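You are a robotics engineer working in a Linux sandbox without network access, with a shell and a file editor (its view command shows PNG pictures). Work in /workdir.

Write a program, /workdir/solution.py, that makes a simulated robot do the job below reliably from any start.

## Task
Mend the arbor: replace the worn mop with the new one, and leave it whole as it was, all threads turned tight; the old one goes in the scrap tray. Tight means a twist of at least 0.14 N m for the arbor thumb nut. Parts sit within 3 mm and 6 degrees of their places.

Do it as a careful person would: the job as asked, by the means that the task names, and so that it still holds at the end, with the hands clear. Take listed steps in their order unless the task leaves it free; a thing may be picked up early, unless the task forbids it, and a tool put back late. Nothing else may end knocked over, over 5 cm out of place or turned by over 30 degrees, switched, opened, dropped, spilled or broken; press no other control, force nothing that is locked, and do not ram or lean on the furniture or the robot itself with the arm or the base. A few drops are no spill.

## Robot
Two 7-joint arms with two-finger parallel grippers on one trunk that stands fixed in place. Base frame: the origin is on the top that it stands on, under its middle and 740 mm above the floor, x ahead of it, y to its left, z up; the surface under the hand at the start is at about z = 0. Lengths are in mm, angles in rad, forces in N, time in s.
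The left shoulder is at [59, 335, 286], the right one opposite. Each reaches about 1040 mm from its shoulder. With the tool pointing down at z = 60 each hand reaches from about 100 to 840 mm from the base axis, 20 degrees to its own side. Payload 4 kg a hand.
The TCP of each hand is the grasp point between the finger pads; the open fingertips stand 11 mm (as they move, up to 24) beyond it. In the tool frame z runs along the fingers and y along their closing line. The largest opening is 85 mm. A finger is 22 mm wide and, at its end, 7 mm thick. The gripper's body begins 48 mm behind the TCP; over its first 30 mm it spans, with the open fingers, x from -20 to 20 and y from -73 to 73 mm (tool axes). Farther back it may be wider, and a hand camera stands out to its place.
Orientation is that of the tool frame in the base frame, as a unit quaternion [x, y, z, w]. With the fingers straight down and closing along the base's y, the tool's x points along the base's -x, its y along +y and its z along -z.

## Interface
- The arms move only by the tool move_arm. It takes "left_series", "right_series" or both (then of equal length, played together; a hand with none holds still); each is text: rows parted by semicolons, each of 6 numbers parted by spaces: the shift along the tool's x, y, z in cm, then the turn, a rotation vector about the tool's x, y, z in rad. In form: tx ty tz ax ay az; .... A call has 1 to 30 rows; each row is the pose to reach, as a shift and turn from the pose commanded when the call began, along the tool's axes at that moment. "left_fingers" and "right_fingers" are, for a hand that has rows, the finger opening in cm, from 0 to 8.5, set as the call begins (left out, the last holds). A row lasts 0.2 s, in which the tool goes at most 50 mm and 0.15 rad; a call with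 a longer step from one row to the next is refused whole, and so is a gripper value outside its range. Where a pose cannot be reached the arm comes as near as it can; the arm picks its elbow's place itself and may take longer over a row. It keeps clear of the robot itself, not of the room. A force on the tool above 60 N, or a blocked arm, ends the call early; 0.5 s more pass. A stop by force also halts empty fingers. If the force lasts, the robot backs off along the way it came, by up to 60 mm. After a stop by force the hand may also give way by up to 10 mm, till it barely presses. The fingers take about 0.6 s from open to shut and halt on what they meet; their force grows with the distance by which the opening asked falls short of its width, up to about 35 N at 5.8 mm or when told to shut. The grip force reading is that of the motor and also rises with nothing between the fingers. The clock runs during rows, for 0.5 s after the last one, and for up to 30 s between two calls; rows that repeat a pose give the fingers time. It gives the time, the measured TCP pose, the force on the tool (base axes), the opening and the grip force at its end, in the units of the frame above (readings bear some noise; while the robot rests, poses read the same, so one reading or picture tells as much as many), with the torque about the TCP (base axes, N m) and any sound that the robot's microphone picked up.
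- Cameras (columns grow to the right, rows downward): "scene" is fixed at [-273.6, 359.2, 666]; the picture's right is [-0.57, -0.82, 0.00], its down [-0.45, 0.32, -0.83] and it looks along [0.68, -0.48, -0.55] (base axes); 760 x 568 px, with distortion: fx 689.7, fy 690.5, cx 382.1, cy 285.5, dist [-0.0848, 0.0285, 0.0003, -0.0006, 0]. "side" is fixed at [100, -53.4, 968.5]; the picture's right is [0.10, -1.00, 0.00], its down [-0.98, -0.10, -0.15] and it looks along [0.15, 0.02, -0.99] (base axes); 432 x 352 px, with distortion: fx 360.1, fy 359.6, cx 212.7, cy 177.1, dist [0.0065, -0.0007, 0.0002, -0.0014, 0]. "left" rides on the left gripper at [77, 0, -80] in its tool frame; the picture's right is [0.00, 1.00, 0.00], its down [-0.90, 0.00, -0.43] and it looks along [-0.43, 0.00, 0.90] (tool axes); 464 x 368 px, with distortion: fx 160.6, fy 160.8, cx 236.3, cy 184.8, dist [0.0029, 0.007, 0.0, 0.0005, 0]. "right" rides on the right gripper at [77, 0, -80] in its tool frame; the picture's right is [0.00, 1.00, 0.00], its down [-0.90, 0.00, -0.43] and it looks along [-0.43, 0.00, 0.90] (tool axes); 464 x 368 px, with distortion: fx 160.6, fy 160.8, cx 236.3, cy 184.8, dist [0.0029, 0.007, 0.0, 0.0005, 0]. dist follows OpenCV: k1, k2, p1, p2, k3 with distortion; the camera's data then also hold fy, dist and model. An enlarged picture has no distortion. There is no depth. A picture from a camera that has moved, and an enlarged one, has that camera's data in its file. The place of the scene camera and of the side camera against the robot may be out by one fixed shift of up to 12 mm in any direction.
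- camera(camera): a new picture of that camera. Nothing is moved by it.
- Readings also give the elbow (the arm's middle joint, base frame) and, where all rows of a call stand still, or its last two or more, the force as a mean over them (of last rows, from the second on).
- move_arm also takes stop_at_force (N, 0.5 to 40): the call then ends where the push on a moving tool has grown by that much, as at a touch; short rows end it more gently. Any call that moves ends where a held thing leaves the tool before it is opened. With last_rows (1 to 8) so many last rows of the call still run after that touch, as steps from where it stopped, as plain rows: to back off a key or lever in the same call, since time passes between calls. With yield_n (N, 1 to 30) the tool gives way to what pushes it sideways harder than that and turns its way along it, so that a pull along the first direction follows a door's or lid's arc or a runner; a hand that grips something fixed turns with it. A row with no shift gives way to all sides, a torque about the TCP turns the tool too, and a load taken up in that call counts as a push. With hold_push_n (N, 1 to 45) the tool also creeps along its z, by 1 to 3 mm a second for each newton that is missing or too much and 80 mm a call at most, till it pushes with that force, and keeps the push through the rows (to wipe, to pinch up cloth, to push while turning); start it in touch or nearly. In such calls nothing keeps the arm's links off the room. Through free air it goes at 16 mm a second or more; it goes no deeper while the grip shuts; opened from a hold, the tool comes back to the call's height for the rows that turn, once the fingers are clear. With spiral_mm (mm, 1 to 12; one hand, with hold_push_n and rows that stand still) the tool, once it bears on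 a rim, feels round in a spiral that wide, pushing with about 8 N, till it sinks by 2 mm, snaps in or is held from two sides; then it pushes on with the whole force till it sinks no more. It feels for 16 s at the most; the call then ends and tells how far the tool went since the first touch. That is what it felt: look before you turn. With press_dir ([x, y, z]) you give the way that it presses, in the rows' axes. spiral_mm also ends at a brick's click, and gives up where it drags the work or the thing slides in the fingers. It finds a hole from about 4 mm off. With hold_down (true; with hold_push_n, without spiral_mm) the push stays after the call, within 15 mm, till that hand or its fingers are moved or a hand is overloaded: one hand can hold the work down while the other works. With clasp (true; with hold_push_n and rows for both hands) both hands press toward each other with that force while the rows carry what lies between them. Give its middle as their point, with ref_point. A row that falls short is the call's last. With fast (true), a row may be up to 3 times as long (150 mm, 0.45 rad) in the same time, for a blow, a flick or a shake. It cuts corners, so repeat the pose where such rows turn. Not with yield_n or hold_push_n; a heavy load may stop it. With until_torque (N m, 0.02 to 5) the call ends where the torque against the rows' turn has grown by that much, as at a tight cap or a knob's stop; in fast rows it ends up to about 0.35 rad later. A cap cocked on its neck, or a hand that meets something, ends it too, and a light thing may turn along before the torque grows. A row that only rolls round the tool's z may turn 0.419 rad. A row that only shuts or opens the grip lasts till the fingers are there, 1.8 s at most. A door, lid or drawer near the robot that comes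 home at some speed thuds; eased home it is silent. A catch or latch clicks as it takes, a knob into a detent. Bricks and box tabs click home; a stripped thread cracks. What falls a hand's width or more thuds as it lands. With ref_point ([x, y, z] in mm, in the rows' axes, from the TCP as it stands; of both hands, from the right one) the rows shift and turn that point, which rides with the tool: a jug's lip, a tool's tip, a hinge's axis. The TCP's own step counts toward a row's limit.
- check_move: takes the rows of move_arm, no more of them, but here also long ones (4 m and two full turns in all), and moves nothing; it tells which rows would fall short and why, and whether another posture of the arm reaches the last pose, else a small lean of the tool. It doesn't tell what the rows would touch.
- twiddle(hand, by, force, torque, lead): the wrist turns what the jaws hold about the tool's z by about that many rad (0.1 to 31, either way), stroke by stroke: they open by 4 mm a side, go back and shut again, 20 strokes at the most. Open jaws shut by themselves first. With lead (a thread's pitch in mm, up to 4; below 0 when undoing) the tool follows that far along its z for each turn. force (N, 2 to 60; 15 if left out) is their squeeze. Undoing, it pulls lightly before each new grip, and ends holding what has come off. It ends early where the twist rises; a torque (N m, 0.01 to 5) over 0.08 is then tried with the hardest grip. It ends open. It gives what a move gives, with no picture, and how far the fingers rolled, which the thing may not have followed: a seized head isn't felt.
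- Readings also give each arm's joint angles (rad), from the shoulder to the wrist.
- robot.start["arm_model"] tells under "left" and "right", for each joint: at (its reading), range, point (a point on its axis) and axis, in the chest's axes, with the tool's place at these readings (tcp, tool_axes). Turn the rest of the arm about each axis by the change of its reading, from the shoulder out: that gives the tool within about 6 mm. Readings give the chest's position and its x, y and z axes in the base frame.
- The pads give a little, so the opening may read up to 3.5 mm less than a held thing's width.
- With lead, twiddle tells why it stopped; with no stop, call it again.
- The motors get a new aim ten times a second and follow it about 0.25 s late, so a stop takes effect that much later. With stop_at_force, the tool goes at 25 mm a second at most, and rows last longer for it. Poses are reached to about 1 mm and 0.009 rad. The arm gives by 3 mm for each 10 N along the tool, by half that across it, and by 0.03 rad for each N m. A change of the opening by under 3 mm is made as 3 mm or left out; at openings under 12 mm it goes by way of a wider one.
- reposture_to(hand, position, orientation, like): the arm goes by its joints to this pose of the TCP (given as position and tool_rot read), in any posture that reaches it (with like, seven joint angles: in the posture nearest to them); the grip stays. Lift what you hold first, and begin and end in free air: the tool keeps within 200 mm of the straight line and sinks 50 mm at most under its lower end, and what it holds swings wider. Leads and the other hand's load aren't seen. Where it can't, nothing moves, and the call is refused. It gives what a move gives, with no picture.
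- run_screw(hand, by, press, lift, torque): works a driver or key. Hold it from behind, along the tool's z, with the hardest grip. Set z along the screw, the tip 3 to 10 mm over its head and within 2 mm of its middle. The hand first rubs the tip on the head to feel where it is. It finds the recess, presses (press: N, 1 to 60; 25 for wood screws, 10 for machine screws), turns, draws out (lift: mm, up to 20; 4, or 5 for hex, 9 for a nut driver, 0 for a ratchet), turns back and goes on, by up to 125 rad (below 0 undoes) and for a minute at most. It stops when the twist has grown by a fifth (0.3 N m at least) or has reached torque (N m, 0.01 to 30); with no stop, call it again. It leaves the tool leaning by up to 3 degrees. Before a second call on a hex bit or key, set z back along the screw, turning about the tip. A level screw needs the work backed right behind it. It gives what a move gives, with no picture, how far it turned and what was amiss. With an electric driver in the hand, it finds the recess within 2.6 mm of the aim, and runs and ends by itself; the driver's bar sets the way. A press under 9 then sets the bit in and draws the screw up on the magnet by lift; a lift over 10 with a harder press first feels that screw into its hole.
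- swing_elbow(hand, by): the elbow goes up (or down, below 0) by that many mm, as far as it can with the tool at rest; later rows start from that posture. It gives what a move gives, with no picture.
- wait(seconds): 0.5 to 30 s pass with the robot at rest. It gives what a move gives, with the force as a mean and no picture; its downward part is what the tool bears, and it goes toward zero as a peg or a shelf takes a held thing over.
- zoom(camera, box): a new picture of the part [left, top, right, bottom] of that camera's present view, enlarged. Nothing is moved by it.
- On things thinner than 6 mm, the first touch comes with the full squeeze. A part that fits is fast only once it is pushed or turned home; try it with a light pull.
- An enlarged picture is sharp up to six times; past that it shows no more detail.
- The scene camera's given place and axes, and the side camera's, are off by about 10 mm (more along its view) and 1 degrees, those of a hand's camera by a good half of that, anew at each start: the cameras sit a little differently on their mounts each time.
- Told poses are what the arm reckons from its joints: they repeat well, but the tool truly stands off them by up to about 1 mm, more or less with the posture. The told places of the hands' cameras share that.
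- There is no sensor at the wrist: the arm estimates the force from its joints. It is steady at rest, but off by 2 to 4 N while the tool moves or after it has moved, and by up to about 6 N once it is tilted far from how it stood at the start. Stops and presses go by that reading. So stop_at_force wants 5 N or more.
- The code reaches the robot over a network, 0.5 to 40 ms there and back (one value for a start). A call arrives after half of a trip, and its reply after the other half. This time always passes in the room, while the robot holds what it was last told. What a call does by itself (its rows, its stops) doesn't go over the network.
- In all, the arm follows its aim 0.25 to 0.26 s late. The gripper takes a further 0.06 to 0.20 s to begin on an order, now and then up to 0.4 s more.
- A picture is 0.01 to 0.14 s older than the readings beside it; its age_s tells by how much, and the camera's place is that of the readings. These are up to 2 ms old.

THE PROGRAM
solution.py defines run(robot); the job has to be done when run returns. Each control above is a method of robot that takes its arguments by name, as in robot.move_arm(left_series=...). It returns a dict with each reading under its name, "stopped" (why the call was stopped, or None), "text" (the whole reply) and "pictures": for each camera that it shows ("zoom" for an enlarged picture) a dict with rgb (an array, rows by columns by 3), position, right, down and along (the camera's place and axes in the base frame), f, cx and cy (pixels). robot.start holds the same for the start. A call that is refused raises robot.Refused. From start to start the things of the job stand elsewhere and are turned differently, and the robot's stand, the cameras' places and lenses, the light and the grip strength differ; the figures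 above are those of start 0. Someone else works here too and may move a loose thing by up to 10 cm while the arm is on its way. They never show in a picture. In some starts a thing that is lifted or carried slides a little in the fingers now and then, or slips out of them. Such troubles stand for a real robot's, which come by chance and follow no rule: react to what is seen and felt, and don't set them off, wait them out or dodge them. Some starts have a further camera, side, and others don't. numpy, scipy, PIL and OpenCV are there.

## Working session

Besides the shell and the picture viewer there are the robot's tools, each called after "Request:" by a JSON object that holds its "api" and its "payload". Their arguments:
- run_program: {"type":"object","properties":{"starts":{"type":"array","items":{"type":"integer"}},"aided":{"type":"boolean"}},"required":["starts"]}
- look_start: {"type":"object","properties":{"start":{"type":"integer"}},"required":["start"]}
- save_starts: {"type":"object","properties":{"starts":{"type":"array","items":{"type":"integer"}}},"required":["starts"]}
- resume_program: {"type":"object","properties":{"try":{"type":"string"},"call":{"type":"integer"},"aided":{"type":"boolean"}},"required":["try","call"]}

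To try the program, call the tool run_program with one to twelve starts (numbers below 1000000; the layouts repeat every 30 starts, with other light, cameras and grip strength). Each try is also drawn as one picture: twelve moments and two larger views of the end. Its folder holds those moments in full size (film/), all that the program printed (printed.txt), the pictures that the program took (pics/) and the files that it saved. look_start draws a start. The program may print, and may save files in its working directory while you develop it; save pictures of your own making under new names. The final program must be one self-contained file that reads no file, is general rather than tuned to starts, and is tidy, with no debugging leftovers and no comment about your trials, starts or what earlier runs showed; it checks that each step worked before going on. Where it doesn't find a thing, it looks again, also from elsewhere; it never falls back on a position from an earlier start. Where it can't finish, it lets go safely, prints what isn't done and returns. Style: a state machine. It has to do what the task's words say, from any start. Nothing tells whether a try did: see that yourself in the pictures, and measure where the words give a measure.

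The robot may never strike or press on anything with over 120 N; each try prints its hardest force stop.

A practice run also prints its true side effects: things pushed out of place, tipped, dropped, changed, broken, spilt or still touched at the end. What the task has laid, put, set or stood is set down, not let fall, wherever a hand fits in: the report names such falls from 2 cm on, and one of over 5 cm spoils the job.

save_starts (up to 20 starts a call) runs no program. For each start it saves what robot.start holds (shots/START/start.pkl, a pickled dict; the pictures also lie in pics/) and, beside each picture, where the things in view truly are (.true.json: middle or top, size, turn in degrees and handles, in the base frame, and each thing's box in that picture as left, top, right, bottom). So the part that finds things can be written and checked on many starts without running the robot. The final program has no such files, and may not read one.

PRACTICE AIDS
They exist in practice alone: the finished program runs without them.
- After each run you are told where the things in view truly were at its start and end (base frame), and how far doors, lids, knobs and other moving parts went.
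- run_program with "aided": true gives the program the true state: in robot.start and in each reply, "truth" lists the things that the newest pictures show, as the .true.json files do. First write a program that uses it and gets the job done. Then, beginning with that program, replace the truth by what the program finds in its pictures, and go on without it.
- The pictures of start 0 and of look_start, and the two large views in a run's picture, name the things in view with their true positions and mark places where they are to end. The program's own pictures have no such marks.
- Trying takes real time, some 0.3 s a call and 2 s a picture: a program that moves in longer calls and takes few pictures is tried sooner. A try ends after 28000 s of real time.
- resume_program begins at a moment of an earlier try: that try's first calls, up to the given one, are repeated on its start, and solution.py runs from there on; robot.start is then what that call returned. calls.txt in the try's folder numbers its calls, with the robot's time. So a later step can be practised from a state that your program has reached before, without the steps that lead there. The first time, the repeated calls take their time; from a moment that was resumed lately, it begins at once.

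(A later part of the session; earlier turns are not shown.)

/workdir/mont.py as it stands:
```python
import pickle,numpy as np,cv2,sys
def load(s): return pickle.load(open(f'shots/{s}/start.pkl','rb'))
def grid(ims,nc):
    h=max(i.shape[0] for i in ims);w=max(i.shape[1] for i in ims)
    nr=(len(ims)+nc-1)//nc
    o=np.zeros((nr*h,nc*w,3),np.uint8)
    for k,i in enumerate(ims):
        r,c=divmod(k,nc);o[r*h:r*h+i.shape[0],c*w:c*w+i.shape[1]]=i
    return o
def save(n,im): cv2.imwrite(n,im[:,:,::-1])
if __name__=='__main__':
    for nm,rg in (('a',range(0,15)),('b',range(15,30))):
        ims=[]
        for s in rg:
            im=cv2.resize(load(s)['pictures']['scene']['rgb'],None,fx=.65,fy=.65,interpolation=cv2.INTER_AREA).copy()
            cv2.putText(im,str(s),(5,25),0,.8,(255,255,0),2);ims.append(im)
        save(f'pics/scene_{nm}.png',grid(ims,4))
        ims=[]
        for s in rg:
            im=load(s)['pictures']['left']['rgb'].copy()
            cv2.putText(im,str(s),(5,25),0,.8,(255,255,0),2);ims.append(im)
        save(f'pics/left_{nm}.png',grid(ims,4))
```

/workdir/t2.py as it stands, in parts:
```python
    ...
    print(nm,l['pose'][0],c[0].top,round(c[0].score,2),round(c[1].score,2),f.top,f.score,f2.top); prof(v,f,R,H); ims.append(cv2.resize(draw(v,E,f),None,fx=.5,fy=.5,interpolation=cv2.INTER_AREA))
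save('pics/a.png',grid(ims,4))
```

```bash
cd /workdir; for s in 9 24; do cut -c1-230 runs/011_start$s/printed.txt; done; tail -22 runs/011_start11/printed.txt | cut -c1-260
```

```text
  #1 t1.5   [380.3, -259.9, 389.6] yaw -0.1 lean 0.0 F [0.0, -1.8, 0.8] Mz 0.08 gap 85.1 0.1 j7 2.321 STOP in row 5 (left hand): the arm was blocked; the commanded pose is no ['the left forearm leant on something, up to 35 N', 'st
  #2 t2.2   [380.1, -260.1, 389.5] yaw -0.1 lean 0.0 F [0.0, -1.8, 0.7] Mz 0.08 gap 85.1 0.0 j7 2.321  ['stops so far: 1'] 
  #3 t3.7   [339.7, -114.6, 340.1] yaw -0.1 lean 0.1 F [-0.2, -1.9, 0.6] Mz 0.01 gap 85.1 0.1 j7 2.046  ['stops so far: 1'] 
  #4 t8.6 reposture_to {'hand': 'right', 'position': [300.0, 30.0, 300.0], 'orientation': [0.0, 1.0, 0.0, 0.0], 'like': [0.9872325019580718, 0.35, 0.0, 1.45, 0.0, 1.35, 2.1543601516317215]} [300.2, 29.4, 299.9] yaw -0.0 lean 0.0 F
  #5 t9.5   [300.1, 29.4, 300.2] yaw -0.0 lean 0.1 F [-1.0, -1.2, 1.1] Mz -0.03 gap 85.1 0.1 j7 2.149  ['stops so far: 1'] 
   JOINTS [0.944, 0.309, -0.049, 1.511, 0.016, 1.321, 2.149] [138.7, -230.0, 687.0] [428.9, 174.3, 371.9] [144.9, 301.0, 696.7]
  #6 picture 0 [0, 0, 260, 210] (374, 464)
  #7 t11.3   [227.8, -32.1, 189.9] yaw 36.0 lean 0.2 F [-0.6, -1.6, 1.6] Mz 0.08 gap 85.1 0.1 j7 2.641  ['stops so far: 1'] 
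   JOINTS [0.887, 0.241, -0.206, 2.007, 0.066, 0.899, 2.641] [127.1, -257.1, 695.0] [428.8, 174.2, 372.0] [144.9, 301.0, 696.7]
STEP 0.14
  #8 t16.0   [228.3, -31.8, 189.9] yaw -131.0 lean 0.2 F [-1.7, -1.3, 1.5] Mz 0.16 gap 85.1 0.0 j7 -0.099  ['stops so far: 1'] 
  #9 t20.7   [228.1, -32.2, 190.2] yaw 70.7 lean 0.1 F [-0.8, -1.4, 0.5] Mz 0.05 gap 85.1 0.1 j7 -2.635  ['stops so far: 1'] 
   JOINTS [1.754, 0.29, 0.88, 2.037, -0.279, 0.935, -2.635] [44.9, -205.9, 687.8] [428.9, 174.3, 371.9] [144.9, 301.0, 696.7]
  #10 t25.5   [228.1, -32.0, 189.6] yaw -122.8 lean 0.3 F [-1.8, -0.7, 1.7] Mz 0.01 gap 85.1 0.0 j7 0.033  ['stops so far: 1'] 
  #11 t30.2   [227.7, -31.8, 190.1] yaw 35.7 lean 0.1 F [-0.6, -1.8, 1.2] Mz 0.04 gap 85.1 0.1 j7 2.651  ['stops so far: 1'] 
   JOINTS [0.909, 0.239, -0.176, 2.007, 0.054, 0.901, 2.651] [124.9, -256.1, 694.9] [428.9, 174.2, 371.9] [144.9, 301.0, 696.7]
  #12 t34.9   [227.8, -31.6, 189.8] yaw -130.5 lean 0.1 F [-1.5, -1.3, 2.3] Mz -0.16 gap 85.1 0.0 j7 -0.099  ['stops so far: 1'] 
  #13 t39.6   [228.3, -32.0, 189.9] yaw 70.8 lean 0.3 F [-0.6, -1.6, 2.1] Mz 0.04 gap 85.1 0.1 j7 -2.646  ['stops so far: 1'] 
   JOINTS [1.749, 0.288, 0.866, 2.037, -0.271, 0.93, -2.646] [46.0, -206.1, 687.9] [428.9, 174.3, 371.9] [144.9, 301.0, 696.7]
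  #14 t44.3   [228.0, -32.2, 189.9] yaw -122.5 lean 0.3 F [-0.7, -1.1, 2.4] Mz -0.02 gap 85.1 0.1 j7 0.037  ['stops so far: 1'] 
  #15 t49.0   [228.0, -32.2, 189.9] yaw 35.7 lean 0.2 F [-1.8, -1.7, 0.7] Mz 0.01 gap 85.1 0.2 j7 2.653  ['stops so far: 1'] 
   JOINTS [0.899, 0.243, -0.185, 2.005, 0.054, 0.904, 2.653] [126.0, -255.1, 695.0] [428.9, 174.3, 371.9] [144.9, 301.0, 696.7]
STEP 0.2
  #16 t55.5   [228.0, -31.9, 189.6] yaw 70.6 lean 0.2 F [-1.4, -0.8, 2.0] Mz 0.02 gap 85.1 0.0 j7 -2.653  ['stops so far: 1'] 
   JOINTS [1.745, 0.288, 0.859, 2.035, -0.269, 0.93, -2.653] [46.0, -205.8, 688.1] [428.9, 174.3, 371.9] [144.9, 301.0, 696.7]
  #17 t62.0   [228.0, -32.0, 190.3] yaw 35.9 lean 0.0 F [-1.5, -2.4, 1.9] Mz 0.05 gap 85.1 0.0 j7 2.635  ['stops so far: 1'] 
   JOINTS [0.857, 0.243, -0.237, 2.007, 0.072, 0.899, 2.635] [129.0, -258.1, 695.0] [428.9, 174.3, 372.0] [144.9, 301.0, 696.7]
  #18 t68.5   [228.0, -31.9, 189.8] yaw 70.7 lean 0.2 F [-1.5, -1.5, 1.0] Mz 0.06 gap 85.1 0.0 j7 -2.648  ['stops so far: 1'] 
   JOINTS [1.745, 0.288, 0.862, 2.035, -0.271, 0.932, -2.648] [46.0, -205.9, 688.0] [428.9, 174.3, 371.9] [144.9, 301.0, 696.7]
  #19 t75.2   [228.3, -32.4, 190.2] yaw 35.9 lean 0.2 F [-0.2, -2.3, 0.5] Mz -0.1 gap 85.1 0.0 j7 2.635  ['stops so far: 1'] 
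   JOINTS [0.866, 0.241, -0.229, 2.007, 0.072, 0.899, 2.635] [128.0, -258.0, 695.2] [428.9, 174.2, 372.0] [144.9, 301.0, 696.7]
STEP 0.26
  #20 t80.7   [228.5, -32.1, 189.4] yaw 70.8 lean 0.1 F [-0.4, -0.9, 1.2] Mz 0.08 gap 85.1 0.1 j7 -2.075  ['stops so far: 1'] 
   JOINTS [2.082, 0.686, 1.611, 2.046, -0.737, 1.23, -2.075] [-62.9, -87.1, 606.9] [428.8, 174.3, 371.9] [144.9, 301.0, 696.7]
  #21 t85.9   [228.2, -31.8, 189.8] yaw 36.0 lean 0.2 F [-0.8, -1.0, 1.7] Mz -0.17 gap 85.1 0.0 j7 2.018  ['stops so far: 1'] 
   JOINTS [0.145, 0.579, -1.321, 1.988, 0.642, 1.087, 2.018] [284.1, -307.9, 641.0] [428.9, 174.2, 372.0] [145.0, 302.1, 696.8]
  #22 t91.1   [227.7, -31.7, 189.6] yaw 71.0 lean 0.3 F [-1.1, -0.9, 1.5] Mz -0.08 gap 85.1 0.0 j7 -2.142  ['stops so far: 1'] 
   JOINTS [2.084, 0.628, 1.546, 2.044, -0.686, 1.175, -2.142] [-54.0, -104.0, 623.1] [428.9, 174.2, 371.9] [144.8, 301.1, 697.1]
  #23 t96.3   [228.1, -32.1, 190.0] yaw 35.7 lean 0.2 F [-1.0, -2.3, 1.4] Mz 0.08 gap 85.1 0.1 j7 1.965  ['stops so far: 1'] 
   JOINTS [0.129, 0.618, -1.375, 1.988, 0.684, 1.119, 1.965] [297.9, -310.1, 632.1] [428.9, 174.3, 372.0] [144.8, 302.1, 697.1]
STEP 0.33
  #24 t101.4   [228.1, -31.9, 190.1] yaw 70.8 lean 0.3 F [-0.3, -1.3, 1.0] Mz -0.02 gap 85.1 0.1 j7 -2.136  ['stops so far: 1'] 
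   JOINTS [2.077, 0.625, 1.55, 2.044, -0.689, 1.18, -2.136] [-51.9, -105.1, 622.9] [428.8, 174.3, 371.9] [145.0, 300.8, 697.0]
  #25 t106.5   [227.9, -32.1, 189.7] yaw 35.6 lean 0.2 F [-0.8, -1.6, 2.0] Mz 0.02 gap 85.1 0.1 j7 1.876  ['stops so far: 1'] 
   JOINTS [0.115, 0.696, -1.464, 1.988, 0.757, 1.185, 1.876] [324.9, -310.0, 613.0] [428.9, 174.3, 372.0] [144.9, 302.0, 697.0]
  #26 t111.6   [227.4, -31.7, 189.6] yaw 70.6 lean 0.2 F [-1.9, -0.4, 1.0] Mz -0.12 gap 85.1 0.1 j7 -2.04  ['stops so far: 1'] 
   JOINTS [2.084, 0.724, 1.649, 2.046, -0.768, 1.269, -2.04] [-69.1, -77.1, 597.0] [428.8, 174.3, 371.9] [145.0, 301.0, 696.9]
  #27 t116.6   [227.9, -32.0, 190.3] yaw 36.2 lean 0.2 F [-0.9, -2.4, 2.4] Mz -0.04 gap 85.1 0.1 j7 1.862  ['stops so far: 1'] 
   JOINTS [0.117, 0.721, -1.487, 1.984, 0.775, 1.21, 1.862] [332.0, -309.2, 606.1] [428.9, 174.3, 372.0] [145.0, 302.1, 696.9]
  #28 t117.5   [227.3, -31.8, 260.1] yaw 36.0 lean 0.2 F [-1.3, -2.3, 0.7] Mz 0.02 gap 85.1 0.0 j7 1.958  ['stops so far: 1'] 
  #29 t118.8   [263.6, -1.5, 339.4] yaw 36.0 lean 0.3 F [-1.7, -0.8, 1.9] Mz -0.03 gap 85.1 0.1 j7 2.094  ['stops so far: 1'] 
  #30 t123.4 reposture_to {'hand': 'right', 'position': [300.0, 30.0, 300.0], 'orientation': [0.0, 1.0, 0.0, 0.0], 'like': [0.9872325019580718, 0.35, 0.0, 1.45, 0.0, 1.35, 2.1543601516317215]} [299.9, 30.2, 299.7] yaw -0.1 lean 0.
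  #31 t124.3   [300.3, 29.9, 299.5] yaw -0.2 lean 0.1 F [-1.7, -2.2, -0.2] Mz -0.11 gap 85.1 0.2 j7 2.143  ['stops so far: 1'] 
   JOINTS [0.944, 0.311, -0.049, 1.51, 0.017, 1.321, 2.143] [140.1, -228.9, 687.0] [428.9, 174.3, 372.0] [144.8, 301.9, 697.0]
  #32 t125.4   [320.6, 103.2, 248.1] yaw -0.1 lean 0.1 F [-1.1, -1.4, 1.3] Mz -0.07 gap 85.1 0.0 j7 2.084  ['right hand out of reach, approached as far as the arm can: row 3 (row 3: the arm would meet the other arm; short by 40.0 
  #33 t126.1   [320.6, 103.3, 244.9] yaw -0.1 lean 0.1 F [-1.2, -1.7, 1.6] Mz 0.11 gap 85.1 0.0 j7 2.082  ['right hand out of reach, approached as far as the arm can: row 1 (row 1: the arm would meet the other arm; short by 39.0 m
   JOINTS [0.986, 0.517, -0.066, 1.372, 0.037, 1.255, 2.082] [179.0, -160.0, 652.1] [428.9, 174.2, 371.9] [144.8, 301.9, 697.0]
  #34 t128.5   [321.1, 103.7, 245.0] yaw -86.0 lean 0.2 F [-1.2, -1.0, 0.9] Mz -0.08 gap 85.1 0.1 j7 0.682  ['stops so far: 1'] 
   JOINTS [1.117, 0.517, 0.154, 1.372, -0.082, 1.262, 0.682] [156.2, -145.2, 650.9] [428.9, 174.2, 372.0] [144.8, 301.9, 697.0]
  #35 t129.2   [321.1, 103.6, 245.0] yaw -85.9 lean 0.2 F [-1.2, -1.0, 0.9] Mz -0.08 gap 85.1 0.1 j7 0.684  ['right hand out of reach, approached as far as the arm can: row 1 (row 1: the arm would meet the other arm; short by 7.0 
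  #36 t132.3   [263.3, -214.4, 199.9] yaw -0.1 lean 0.3 F [-1.0, -1.0, 1.9] Mz -0.13 gap 85.1 0.1 j7 2.63  ['stops so far: 1'] 
   JOINTS [0.559, -0.03, 0.049, 2.278, 0.0, 0.89, 2.63] [52.9, -341.0, 706.4] [428.9, 174.2, 372.0] [144.8, 301.9, 697.0]
  #37 t135.5   [265.3, -213.6, 28.5] yaw -0.0 lean 0.2 F [-1.4, -1.2, 1.0] Mz -0.06 gap 85.1 0.1 j7 1.911  ['stops so far: 1'] 
   JOINTS [0.386, 0.529, -0.161, 2.529, 0.707, 0.12, 1.911] [258.1, -254.9, 650.2] [428.9, 174.4, 371.8] [144.8, 301.9, 697.0]
  #38 t137.1   [263.6, -213.6, 200.1] yaw -0.1 lean 0.3 F [-0.6, -1.1, 2.1] Mz 0.12 gap 85.1 0.0 j7 2.653  ['stops so far: 1'] 
   JOINTS [-0.161, -0.009, -0.654, 2.255, -0.01, 0.895, 2.653] [51.0, -335.0, 707.1] [428.8, 174.2, 371.9] [145.0, 301.0, 696.9]
  #39 t138.8   [227.3, -31.4, 189.7] yaw -0.0 lean 0.3 F [-1.0, -1.8, 0.7] Mz -0.08 gap 85.1 0.1 j7 1.798  ['stops so far: 1'] 
   JOINTS [0.463, 0.321, -0.744, 1.991, 0.267, 0.929, 1.798] [178.0, -279.1, 685.9] [428.9, 174.3, 371.8] [145.0, 302.2, 697.0]
......................................................................................................................................................................................................................................
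  #1 t3.9   [374.1, 42.4, 337.4] yaw -0.0 lean 0.1 F [-0.2, 0.4, 0.0] Mz -0.01 gap 85.1 0.1 j7 2.299   
  #2 t4.7   [374.1, 42.5, 337.3] yaw -0.0 lean 0.1 F [-0.2, 0.4, -0.1] Mz -0.01 gap 85.1 0.2 j7 2.299   
  #3 t5.6   [337.2, 36.5, 339.9] yaw 0.0 lean 0.2 F [1.9, 0.7, -2.6] Mz -0.05 gap 85.1 0.0 j7 2.238   
  #4 t6.8 reposture_to {'hand': 'right', 'position': [300.0, 30.0, 300.0], 'orientation': [0.0, 1.0, 0.0, 0.0], 'like': [0.9872325019580718, 0.35, 0.0, 1.45, 0.0, 1.35, 2.1543601516317215]} [299.9, 29.4, 300.4] yaw -0.0 lean 0.1 F
  #5 t7.7   [300.2, 29.4, 300.3] yaw -0.0 lean 0.1 F [0.0, 0.5, -0.9] Mz 0.15 gap 85.1 0.1 j7 2.15   
   JOINTS [0.951, 0.311, -0.038, 1.508, 0.014, 1.325, 2.15] [138.9, -229.1, 687.1] [316.7, 641.2, 380.4] [213.0, 344.0, 677.8]
  #6 picture 0 [0, 0, 260, 210] (374, 464)
  #7 t9.8   [170.5, 115.1, 189.7] yaw 50.8 lean 0.0 F [1.8, -1.3, -1.2] Mz 0.18 gap 85.1 0.1 j7 2.555   
   JOINTS [1.121, 0.49, -0.302, 1.637, 0.164, 1.038, 2.555] [150.1, -156.0, 658.0] [316.7, 641.2, 380.4] [213.0, 344.0, 677.8]
STEP 0.14
  #8 t14.5   [171.2, 114.8, 190.6] yaw -115.5 lean 0.1 F [0.9, -0.1, -0.2] Mz 0.02 gap 85.1 0.2 j7 0.016   
  #9 t19.3   [170.4, 115.1, 190.2] yaw 86.2 lean 0.3 F [1.0, -0.5, -0.6] Mz 0.02 gap 85.1 0.0 j7 -2.36   
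   JOINTS [2.018, 0.675, 1.143, 1.676, -0.651, 1.22, -2.36] [-46.9, -84.0, 610.0] [316.7, 641.2, 380.4] [213.0, 344.0, 677.8]
  #10 t24.0   [171.3, 115.2, 190.2] yaw -107.2 lean 0.1 F [2.1, -0.3, -1.9] Mz -0.01 gap 85.1 0.1 j7 0.127   
  #11 t28.7   [171.1, 115.2, 190.4] yaw 51.1 lean 0.2 F [1.4, -0.1, -1.6] Mz -0.02 gap 85.1 0.1 j7 2.573   
   JOINTS [1.129, 0.487, -0.286, 1.639, 0.152, 1.035, 2.573] [149.0, -156.1, 659.0] [316.7, 641.2, 380.4] [213.0, 344.0, 677.8]
  #12 t33.4   [170.6, 114.8, 190.0] yaw -115.4 lean 0.1 F [0.8, -0.6, 0.0] Mz 0.07 gap 85.1 0.0 j7 0.009   
  #13 t38.1   [171.2, 115.2, 190.3] yaw 86.0 lean 0.2 F [2.8, -0.3, -1.0] Mz 0.09 gap 85.1 0.0 j7 -2.368   
   JOINTS [2.009, 0.674, 1.131, 1.67, -0.644, 1.222, -2.368] [-44.9, -84.1, 611.0] [316.7, 641.2, 380.4] [213.0, 344.0, 677.8]
  #14 t42.8   [171.0, 114.7, 190.2] yaw -107.6 lean 0.1 F [0.6, 1.0, -1.9] Mz 0.05 gap 85.1 0.0 j7 0.119   
  #15 t47.5   [170.8, 115.1, 189.7] yaw 51.2 lean 0.1 F [3.1, -0.3, -1.9] Mz 0.07 gap 85.1 0.0 j7 2.557   
   JOINTS [1.114, 0.49, -0.312, 1.639, 0.169, 1.037, 2.557] [152.2, -156.0, 657.9] [316.7, 641.2, 380.4] [213.0, 344.0, 677.8]
STEP 0.2
  #16 t54.0   [170.8, 115.0, 189.7] yaw 86.0 lean 0.1 F [1.6, -0.3, -0.3] Mz 0.06 gap 85.1 0.1 j7 -2.36   
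   JOINTS [2.014, 0.677, 1.141, 1.676, -0.653, 1.222, -2.36] [-47.0, -83.9, 610.0] [316.7, 641.2, 380.4] [213.0, 344.0, 677.8]
  #17 t60.6   [170.7, 115.3, 190.4] yaw 51.1 lean 0.3 F [1.6, -0.4, -1.3] Mz 0.15 gap 85.1 0.0 j7 2.569   
   JOINTS [1.127, 0.485, -0.29, 1.641, 0.155, 1.033, 2.569] [149.0, -156.0, 658.8] [316.7, 641.2, 380.4] [213.0, 344.0, 677.8]
  #18 t67.1   [171.2, 115.0, 189.4] yaw 85.9 lean 0.3 F [1.3, 0.2, -1.1] Mz 0.07 gap 85.1 0.0 j7 -2.374   
   JOINTS [2.009, 0.67, 1.126, 1.676, -0.639, 1.211, -2.374] [-44.9, -84.9, 611.8] [316.7, 641.2, 380.4] [213.0, 344.0, 677.8]
  #19 t73.6   [171.5, 115.4, 190.6] yaw 51.1 lean 0.2 F [1.1, 1.1, -1.7] Mz -0.03 gap 85.1 0.0 j7 2.566   
   JOINTS [1.117, 0.489, -0.304, 1.639, 0.161, 1.035, 2.566] [151.0, -157.0, 657.9] [316.7, 641.2, 380.4] [213.0, 344.0, 677.8]
STEP 0.26
  #20 t79.3   [170.7, 115.3, 189.6] yaw 85.9 lean 0.1 F [0.6, 1.9, -0.5] Mz 0.01 gap 85.1 0.0 j7 -2.351   
   JOINTS [2.025, 0.689, 1.164, 1.674, -0.667, 1.234, -2.351] [-51.2, -81.1, 606.9] [316.7, 641.2, 380.4] [213.0, 344.0, 677.8]
  #21 t84.9   [170.8, 115.2, 189.4] yaw 50.9 lean 0.2 F [0.6, -0.7, 0.0] Mz 0.11 gap 85.1 0.2 j7 2.128   
   JOINTS [0.7, 0.709, -1.058, 1.625, 0.654, 1.199, 2.128] [272.1, -162.9, 609.1] [316.7, 641.2, 380.4] [213.0, 344.0, 677.8]
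  #22 t90.5   [170.8, 115.3, 189.7] yaw 85.9 lean 0.1 F [1.6, -0.5, -0.3] Mz 0.04 gap 85.1 0.1 j7 -2.377   
   JOINTS [2.0, 0.665, 1.114, 1.674, -0.635, 1.213, -2.377] [-41.8, -86.1, 613.0] [316.7, 641.2, 380.4] [213.0, 344.0, 677.8]
  #23 t96.0   [170.8, 114.9, 189.9] yaw 51.2 lean 0.3 F [0.1, 1.7, -1.0] Mz 0.08 gap 85.1 0.1 j7 2.142   
   JOINTS [0.702, 0.702, -1.047, 1.627, 0.646, 1.192, 2.142] [270.1, -163.9, 610.8] [316.7, 641.2, 380.4] [213.0, 344.0, 677.8]
STEP 0.33
  #24 t101.5   [171.2, 115.6, 189.7] yaw 85.9 lean 0.1 F [0.8, -0.8, -1.9] Mz 0.14 gap 85.1 0.0 j7 -2.288   
   JOINTS [2.056, 0.742, 1.26, 1.676, -0.735, 1.283, -2.288] [-65.9, -69.9, 592.0] [316.7, 641.2, 380.4] [213.0, 344.0, 677.8]
  #25 t106.9   [170.6, 115.1, 189.6] yaw 50.9 lean 0.3 F [1.4, -0.6, -1.9] Mz 0.09 gap 85.1 0.0 j7 1.887   
   JOINTS [0.609, 0.942, -1.436, 1.623, 0.948, 1.429, 1.887] [341.9, -145.9, 537.9] [316.7, 641.2, 380.5] [213.0, 344.0, 677.8]
  #26 t112.2   [170.5, 115.5, 189.5] yaw 85.8 lean 0.2 F [-0.9, 0.0, -2.3] Mz 0.09 gap 85.1 0.1 j7 -2.337   
   JOINTS [2.032, 0.7, 1.185, 1.677, -0.684, 1.241, -2.337] [-54.1, -79.1, 604.1] [316.7, 641.2, 380.4] [213.0, 344.0, 677.8]
  #27 t117.6   [171.1, 115.4, 189.9] yaw 51.3 lean 0.3 F [1.1, 0.3, -0.7] Mz 0.13 gap 85.1 0.0 j7 1.89   
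   JOINTS [0.611, 0.949, -1.443, 1.62, 0.955, 1.438, 1.89] [344.0, -145.0, 536.0] [316.7, 641.2, 380.5] [213.0, 344.0, 677.8]
  #28 t118.5   [171.2, 115.1, 260.7] yaw 51.2 lean 0.3 F [0.4, 0.4, -1.6] Mz -0.17 gap 85.1 0.1 j7 1.965   
  #29 t119.8   [235.8, 73.0, 340.1] yaw 51.1 lean 0.2 F [2.7, 0.1, -3.7] Mz -0.05 gap 85.1 0.1 j7 2.162   
  #30 t124.5 reposture_to {'hand': 'right', 'position': [300.0, 30.0, 300.0], 'orientation': [0.0, 1.0, 0.0, 0.0], 'like': [0.9872325019580718, 0.35, 0.0, 1.45, 0.0, 1.35, 2.1543601516317215]} [300.3, 29.8, 300.2] yaw 0.0 lean 0.3
  #31 t125.4   [300.3, 29.8, 300.1] yaw 0.1 lean 0.2 F [0.8, -0.6, -3.3] Mz 0.03 gap 85.1 0.2 j7 2.152   
   JOINTS [0.941, 0.311, -0.049, 1.508, 0.012, 1.325, 2.152] [140.1, -228.9, 687.0] [316.3, 641.4, 379.9] [213.0, 344.0, 677.8]
  #32 t127.8   [246.5, 331.3, 198.9] yaw 0.1 lean 0.1 F [1.5, 0.0, -2.0] Mz -0.06 gap 85.1 0.1 j7 1.838   
  #33 t129.5   [247.0, 330.7, 49.6] yaw 0.1 lean 0.2 F [0.2, -0.8, -0.5] Mz 0.13 gap 85.1 0.2 j7 1.84   [('new', [247.0, 331.0, 17.0], 117.0, 0)]
   JOINTS [1.283, 1.166, -0.031, 0.705, 0.028, 1.271, 1.84] [175.0, 39.0, 452.0] [316.3, 641.4, 380.0] [213.0, 344.0, 677.8]
  #34 t131.8   [247.6, 331.0, 50.2] yaw -86.1 lean 0.2 F [1.7, -2.0, -0.9] Mz 0.03 gap 85.1 0.0 j7 0.422   [('new', [247.0, 331.0, 17.0], 117.0, 0)]
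   JOINTS [1.354, 1.162, 0.206, 0.714, -0.195, 1.278, 0.422] [148.0, 47.0, 451.0] [316.4, 641.3, 379.9] [213.0, 344.0, 677.8]
  #35 t134.9   [247.3, 331.5, 200.6] yaw 0.1 lean 0.3 F [1.3, -1.9, -0.9] Mz 0.04 gap 85.1 0.0 j7 1.841   
  #36 t138.0   [261.5, -76.1, 200.6] yaw 0.1 lean 0.2 F [1.4, 1.5, -0.4] Mz 0.11 gap 85.1 0.0 j7 2.241   
   JOINTS [0.89, 0.176, -0.009, 2.044, 0.005, 0.922, 2.241] [110.1, -276.1, 700.0] [316.5, 641.1, 379.9] [213.0, 344.0, 677.8]
  #37 t139.5   [261.6, -76.3, 28.5] yaw 0.1 lean 0.2 F [-0.6, -0.3, -1.6] Mz 0.0 gap 85.1 0.0 j7 2.234   
   JOINTS [0.895, 0.579, -0.002, 2.258, 0.012, 0.304, 2.234] [207.9, -153.9, 638.0] [316.3, 641.3, 380.0] [213.0, 344.0, 677.8]
  #38 t141.1   [261.7, -76.0, 200.6] yaw 0.1 lean 0.2 F [2.1, 0.0, -1.4] Mz -0.02 gap 85.1 0.0 j7 2.243   
   JOINTS [0.899, 0.176, 0.0, 2.044, 0.003, 0.922, 2.243] [109.9, -275.8, 699.9] [316.3, 641.2, 379.9] [213.0, 344.0, 677.8]
  #39 t142.9   [171.3, 115.2, 189.4] yaw 0.0 lean 0.2 F [0.6, 0.3, -0.6] Mz 0.03 gap 85.1 0.0 j7 1.778   
   JOINTS [1.271, 0.471, -0.079, 1.642, 0.044, 1.03, 1.778] [122.1, -149.1, 661.0] [316.3, 641.3, 380.0] [213.0, 344.0, 677.8]
......................................................................................................................................................................................................................................
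  #27 t118.1   [316.2, -27.4, 189.6] yaw 25.3 lean 0.3 F [1.7, -0.3, -0.2] Mz 0.16 gap 85.1 0.0 j7 1.812   
   JOINTS [0.033, 0.883, -1.515, 1.827, 0.909, 1.365, 1.812] [381.0, -331.1, 557.9] [316.4, 641.1, 379.5] [106.0, 407.1, 697.0]
  #28 t119.0   [316.2, -27.2, 260.9] yaw 25.2 lean 0.3 F [1.1, 1.1, -0.5] Mz 0.07 gap 85.1 0.0 j7 1.899   
  #29 t120.1   [307.6, 1.6, 340.3] yaw 25.2 lean 0.2 F [1.4, 1.4, -0.9] Mz 0.01 gap 85.1 0.1 j7 1.946   
  #30 t124.8 reposture_to {'hand': 'right', 'position': [300.0, 30.0, 300.0], 'orientation': [0.0, 1.0, 0.0, 0.0], 'like': [0.9872325019580718, 0.35, 0.0, 1.45, 0.0, 1.35, 2.1543601516317215]} [300.2, 30.3, 300.0] yaw 0.3 lean 0.2 F [0.2, -0.7, -0.6] Mz 0.06 g
  #31 t125.7   [300.3, 30.2, 299.7] yaw 0.3 lean 0.2 F [0.3, -0.8, -0.6] Mz 0.06 gap 85.1 0.1 j7 2.152   
   JOINTS [0.946, 0.312, -0.047, 1.504, 0.016, 1.326, 2.152] [140.1, -228.1, 686.0] [316.4, 641.1, 379.5] [106.0, 407.1, 697.0]
  #32 t127.8   [301.1, 250.4, 200.2] yaw -0.2 lean 0.2 F [1.7, 1.6, -1.1] Mz 0.06 gap 85.1 0.1 j7 1.943   
  #33 t129.3   [301.1, 249.9, 49.6] yaw -0.2 lean 0.3 F [1.0, -0.2, -0.1] Mz 0.1 gap 85.1 0.0 j7 1.941   [('new', [301.0, 250.0, 17.0], -124.0, 0)]
   JOINTS [1.157, 1.004, -0.04, 1.077, 0.038, 1.065, 1.941] [208.1, -7.0, 512.0] [316.4, 641.1, 379.6] [106.0, 407.1, 697.0]
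  #34 t131.6   [301.2, 250.6, 50.4] yaw -86.0 lean 0.2 F [0.6, 1.4, -2.4] Mz 0.0 gap 85.1 0.0 j7 0.63   [('new', [301.0, 250.0, 17.0], -124.0, 0)]
   JOINTS [1.302, 1.009, 0.29, 1.084, -0.279, 1.087, 0.63] [161.1, 12.9, 508.1] [316.4, 641.1, 379.5] [106.0, 407.1, 697.0]
  #35 t134.8   [301.4, 249.9, 200.1] yaw -0.0 lean 0.4 F [0.1, 1.1, -2.1] Mz 0.03 gap 85.1 0.0 j7 1.95   
  #36 t138.0   [261.9, -248.4, 199.4] yaw -1.8 lean 0.3 F [1.7, 1.6, -1.1] Mz 0.07 gap 85.1 0.1 j7 2.712   
   JOINTS [0.56, -0.075, 0.171, 2.32, 0.016, 0.89, 2.712] [37.1, -350.9, 706.1] [316.5, 641.1, 379.5] [106.0, 407.1, 697.0]
  #37 t140.2   [263.1, -248.2, 76.9] yaw -1.8 lean 0.3 F [0.9, 2.2, 0.4] Mz -0.03 gap 85.1 0.1 j7 2.351  ['right hand out of reach, approached as far as the arm can: row 3 (row 3: joint 4 at its end (1 is at the shoulder); short by 6.0 mm and 0.0 rad)'] 
   JOINTS [0.11, 0.333, -0.333, 2.525, 0.351, 0.323, 2.351] [195.0, -321.0, 684.0] [316.4, 641.1, 379.5] [106.0, 407.1, 697.0]
  #38 t141.5   [260.8, -248.2, 200.0] yaw -1.8 lean 0.2 F [0.2, 0.9, 0.8] Mz -0.09 gap 85.1 0.0 j7 2.789   
   JOINTS [-0.178, -0.063, -0.524, 2.299, -0.038, 0.901, 2.789] [30.0, -330.9, 706.0] [316.5, 641.1, 379.5] [106.0, 407.1, 697.0]
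  #39 t143.5   [314.8, -26.2, 190.3] yaw -0.1 lean 0.3 F [-0.7, 1.1, -1.4] Mz 0.05 gap 85.1 0.1 j7 1.965   
   JOINTS [0.38, 0.426, -0.667, 1.833, 0.305, 0.99, 1.965] [220.0, -273.1, 671.0] [316.4, 641.1, 379.6] [106.0, 407.1, 697.0]
....................................................................................................................................................................................................................................................................
```

View /workdir/runs/011_start9/film.png

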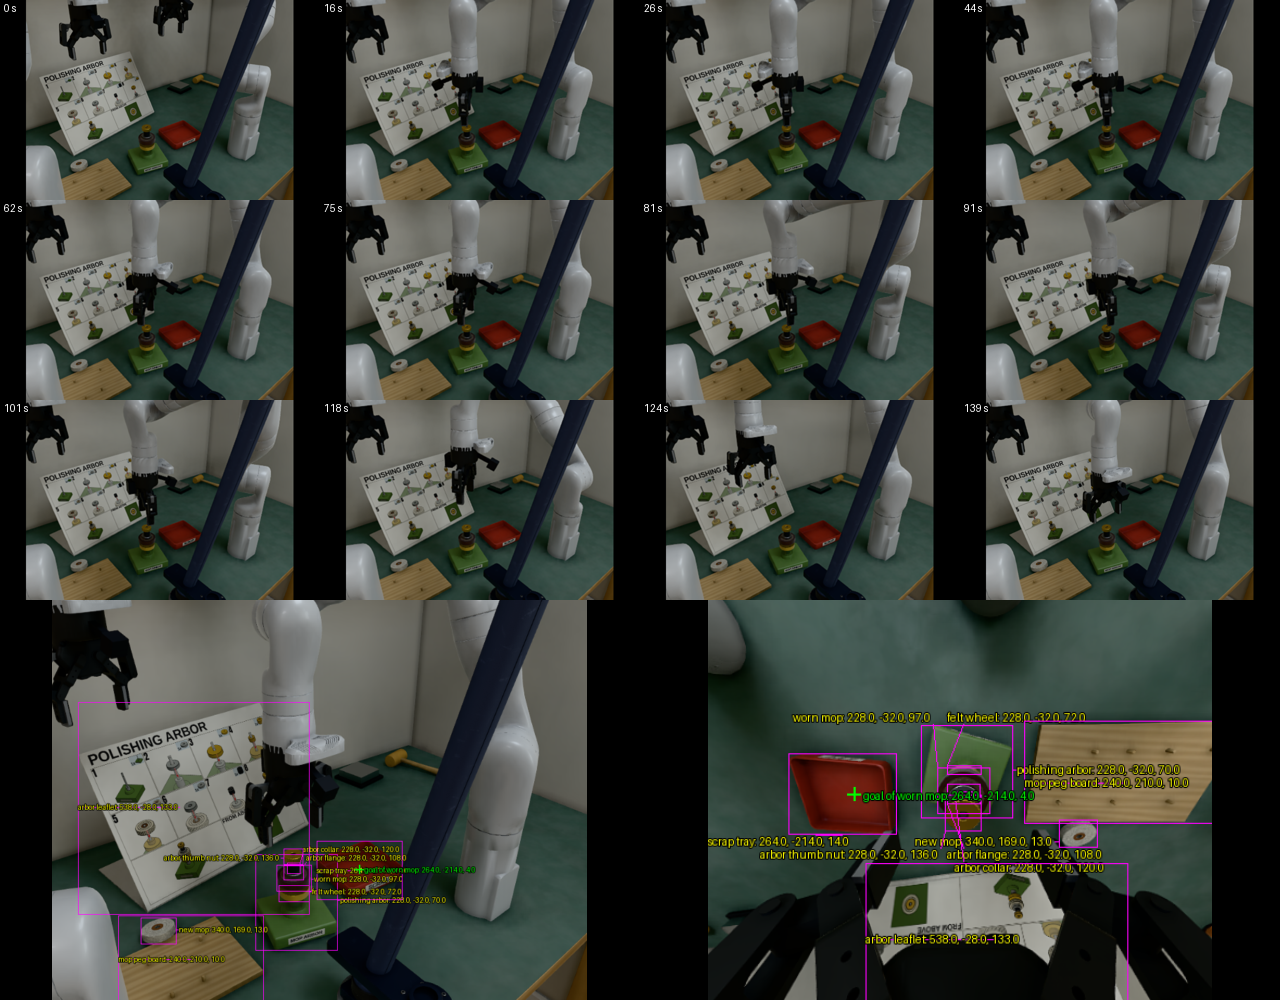

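```bash
cd /workdir; head -1 runs/011_start9/printed.txt; python3 - <<'E'
import pickle,numpy as np
np.set_printoptions(precision=2,suppress=True,linewidth=200)
for s in range(30):
    d=pickle.load(open(f'shots/{s}/start.pkl','rb'))
    print(s,d['pictures']['scene']['position'],d['pictures']['side']['position'] if 'side' in d['pictures'] else None, d['pictures']['side']['along'] if 'side' in d['pictures'] else None)
E
```

```text
  #1 t1.5   [380.3, -259.9, 389.6] yaw -0.1 lean 0.0 F [0.0, -1.8, 0.8] Mz 0.08 gap 85.1 0.1 j7 2.321 STOP in row 5 (left hand): the arm was blocked; the commanded pose is no ['the left forearm leant on something, up to 35 N', 'stops so far: 1'] 
0 [-273.6  359.2  666. ] [100.  -53.4 968.5] [ 0.15  0.02 -0.99]
1 [144.5 608.1 607.3] [ -5.3  89.2 887.6] [ 0.38 -0.1  -0.92]
2 [-105.2  356.9  755.4] [ 337.7   -1.6 1320.3] [-0.08 -0.09 -0.99]
3 [-423.4  757.5  844.1] [-28.  211.3 929.4] [ 0.31 -0.15 -0.94]
4 [-205.3 -320.2  792. ] [-214.6  107.1 1319.7] [ 0.35 -0.05 -0.94]
5 [-254.1 -464.3 1080.5] [ 414.6    8.  1319.2] [-0.14  0.02 -0.99]
6 [418.2 601.3 662. ] [-55.3  48.  931.8] [ 0.39 -0.07 -0.92]
7 [-129.6 -481.3  753. ] [-25.5 148.1 978.3] [ 0.34 -0.15 -0.93]
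8 [188.5 577.  595.5] [ -64.3 -100.3 1268.6] [ 0.31  0.   -0.95]
9 [-316.3  339.2  569.4] [  78.5 -683.2  565.9] [ 0.19  0.79 -0.59]
10 [ 334.3 -620.9  655.1] [127.7 706.2 393.6] [ 0.32 -0.9  -0.31]
11 [   2.7 1101.8  364.3] [ 48.  103.8 972.5] [ 0.27 -0.2  -0.94]
12 [223.3 614.1 648.4] [  31.6 -124.8  952.3] [ 0.28  0.08 -0.96]
13 [-162.1  365.8  716.9] [  61.3 -166.8  977.6] [ 0.27 -0.   -0.96]
14 [-57.9 324.6 809.3] [  78.2 -230.8  911. ] [ 0.23  0.26 -0.94]
15 [311.1 642.8 672.6] [  74.2  -16.  1005.4] [ 0.14 -0.01 -0.99]
16 [-175.5 -298.7  750.2] [119.  173.8 951.8] [ 0.17 -0.18 -0.97]
17 [ 443.8 1293.   370. ] [-121.1  -31.3 1321. ] [ 0.32  0.1  -0.94]
18 [ 189.2 -637.3  597.6] [  45.8 -104.5  914.5] [ 0.29  0.11 -0.95]
19 [-89.1 325.3 753.9] [ -81.4  -26.9 1236.5] [ 0.33  0.02 -0.94]
20 [ 104.7 -650.7  579.5] [ 118.7   84.4 1303.8] [ 0.14 -0.15 -0.98]
21 [ 10.4 485.9 792.4] [-150.2  -14.9 1234.3] [ 0.38  0.08 -0.92]
22 [278.7 558.3 763.6] [  -6.  -145.4  914. ] [ 0.37  0.17 -0.91]
23 [109.9 600.7 663.1] [-30.  -71.4 911.9] [ 0.38  0.07 -0.92]
24 [289.9 784.2 743.7] [-57.3 120.8 988. ] [ 0.29 -0.02 -0.96]
25 [-203.2 -455.7  671. ] [ 73.2  27.9 989.5] [ 0.2  -0.01 -0.98]
26 [-101.8 -368.9  786.4] [ 144.6   10.1 1307.4] [ 0.12 -0.08 -0.99]
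27 [ -65.3 -457.5  779.2] [ -13.1 -105.  1275.4] [ 0.25  0.02 -0.97]
28 [ -36.4 -412.9  744.9] [447.8 655.  556.7] [-0.2  -0.8  -0.56]
29 [  95.2 -610.2  605.7] [-10.5 -50.7 909.3] [ 0.38  0.08 -0.92]
```

```bash
cd /workdir; python3 - <<'E'
from mont import *
ims=[]
for s,c in ((9,'side'),(10,'side'),(11,'scene'),(17,'scene'),(28,'side'),(5,'scene'),(2,'side'),(5,'side'),(26,'side')):
    im=load(s)['pictures'][c]['rgb']; im=cv2.resize(im,(630,int(630*im.shape[0]/im.shape[1]))).copy(); cv2.putText(im,f'{s} {c}',(5,25),0,.8,(255,255,0),2); ims.append(im)
save('pics/a.png',grid(ims,3))
E
```

```text
(no output)
```

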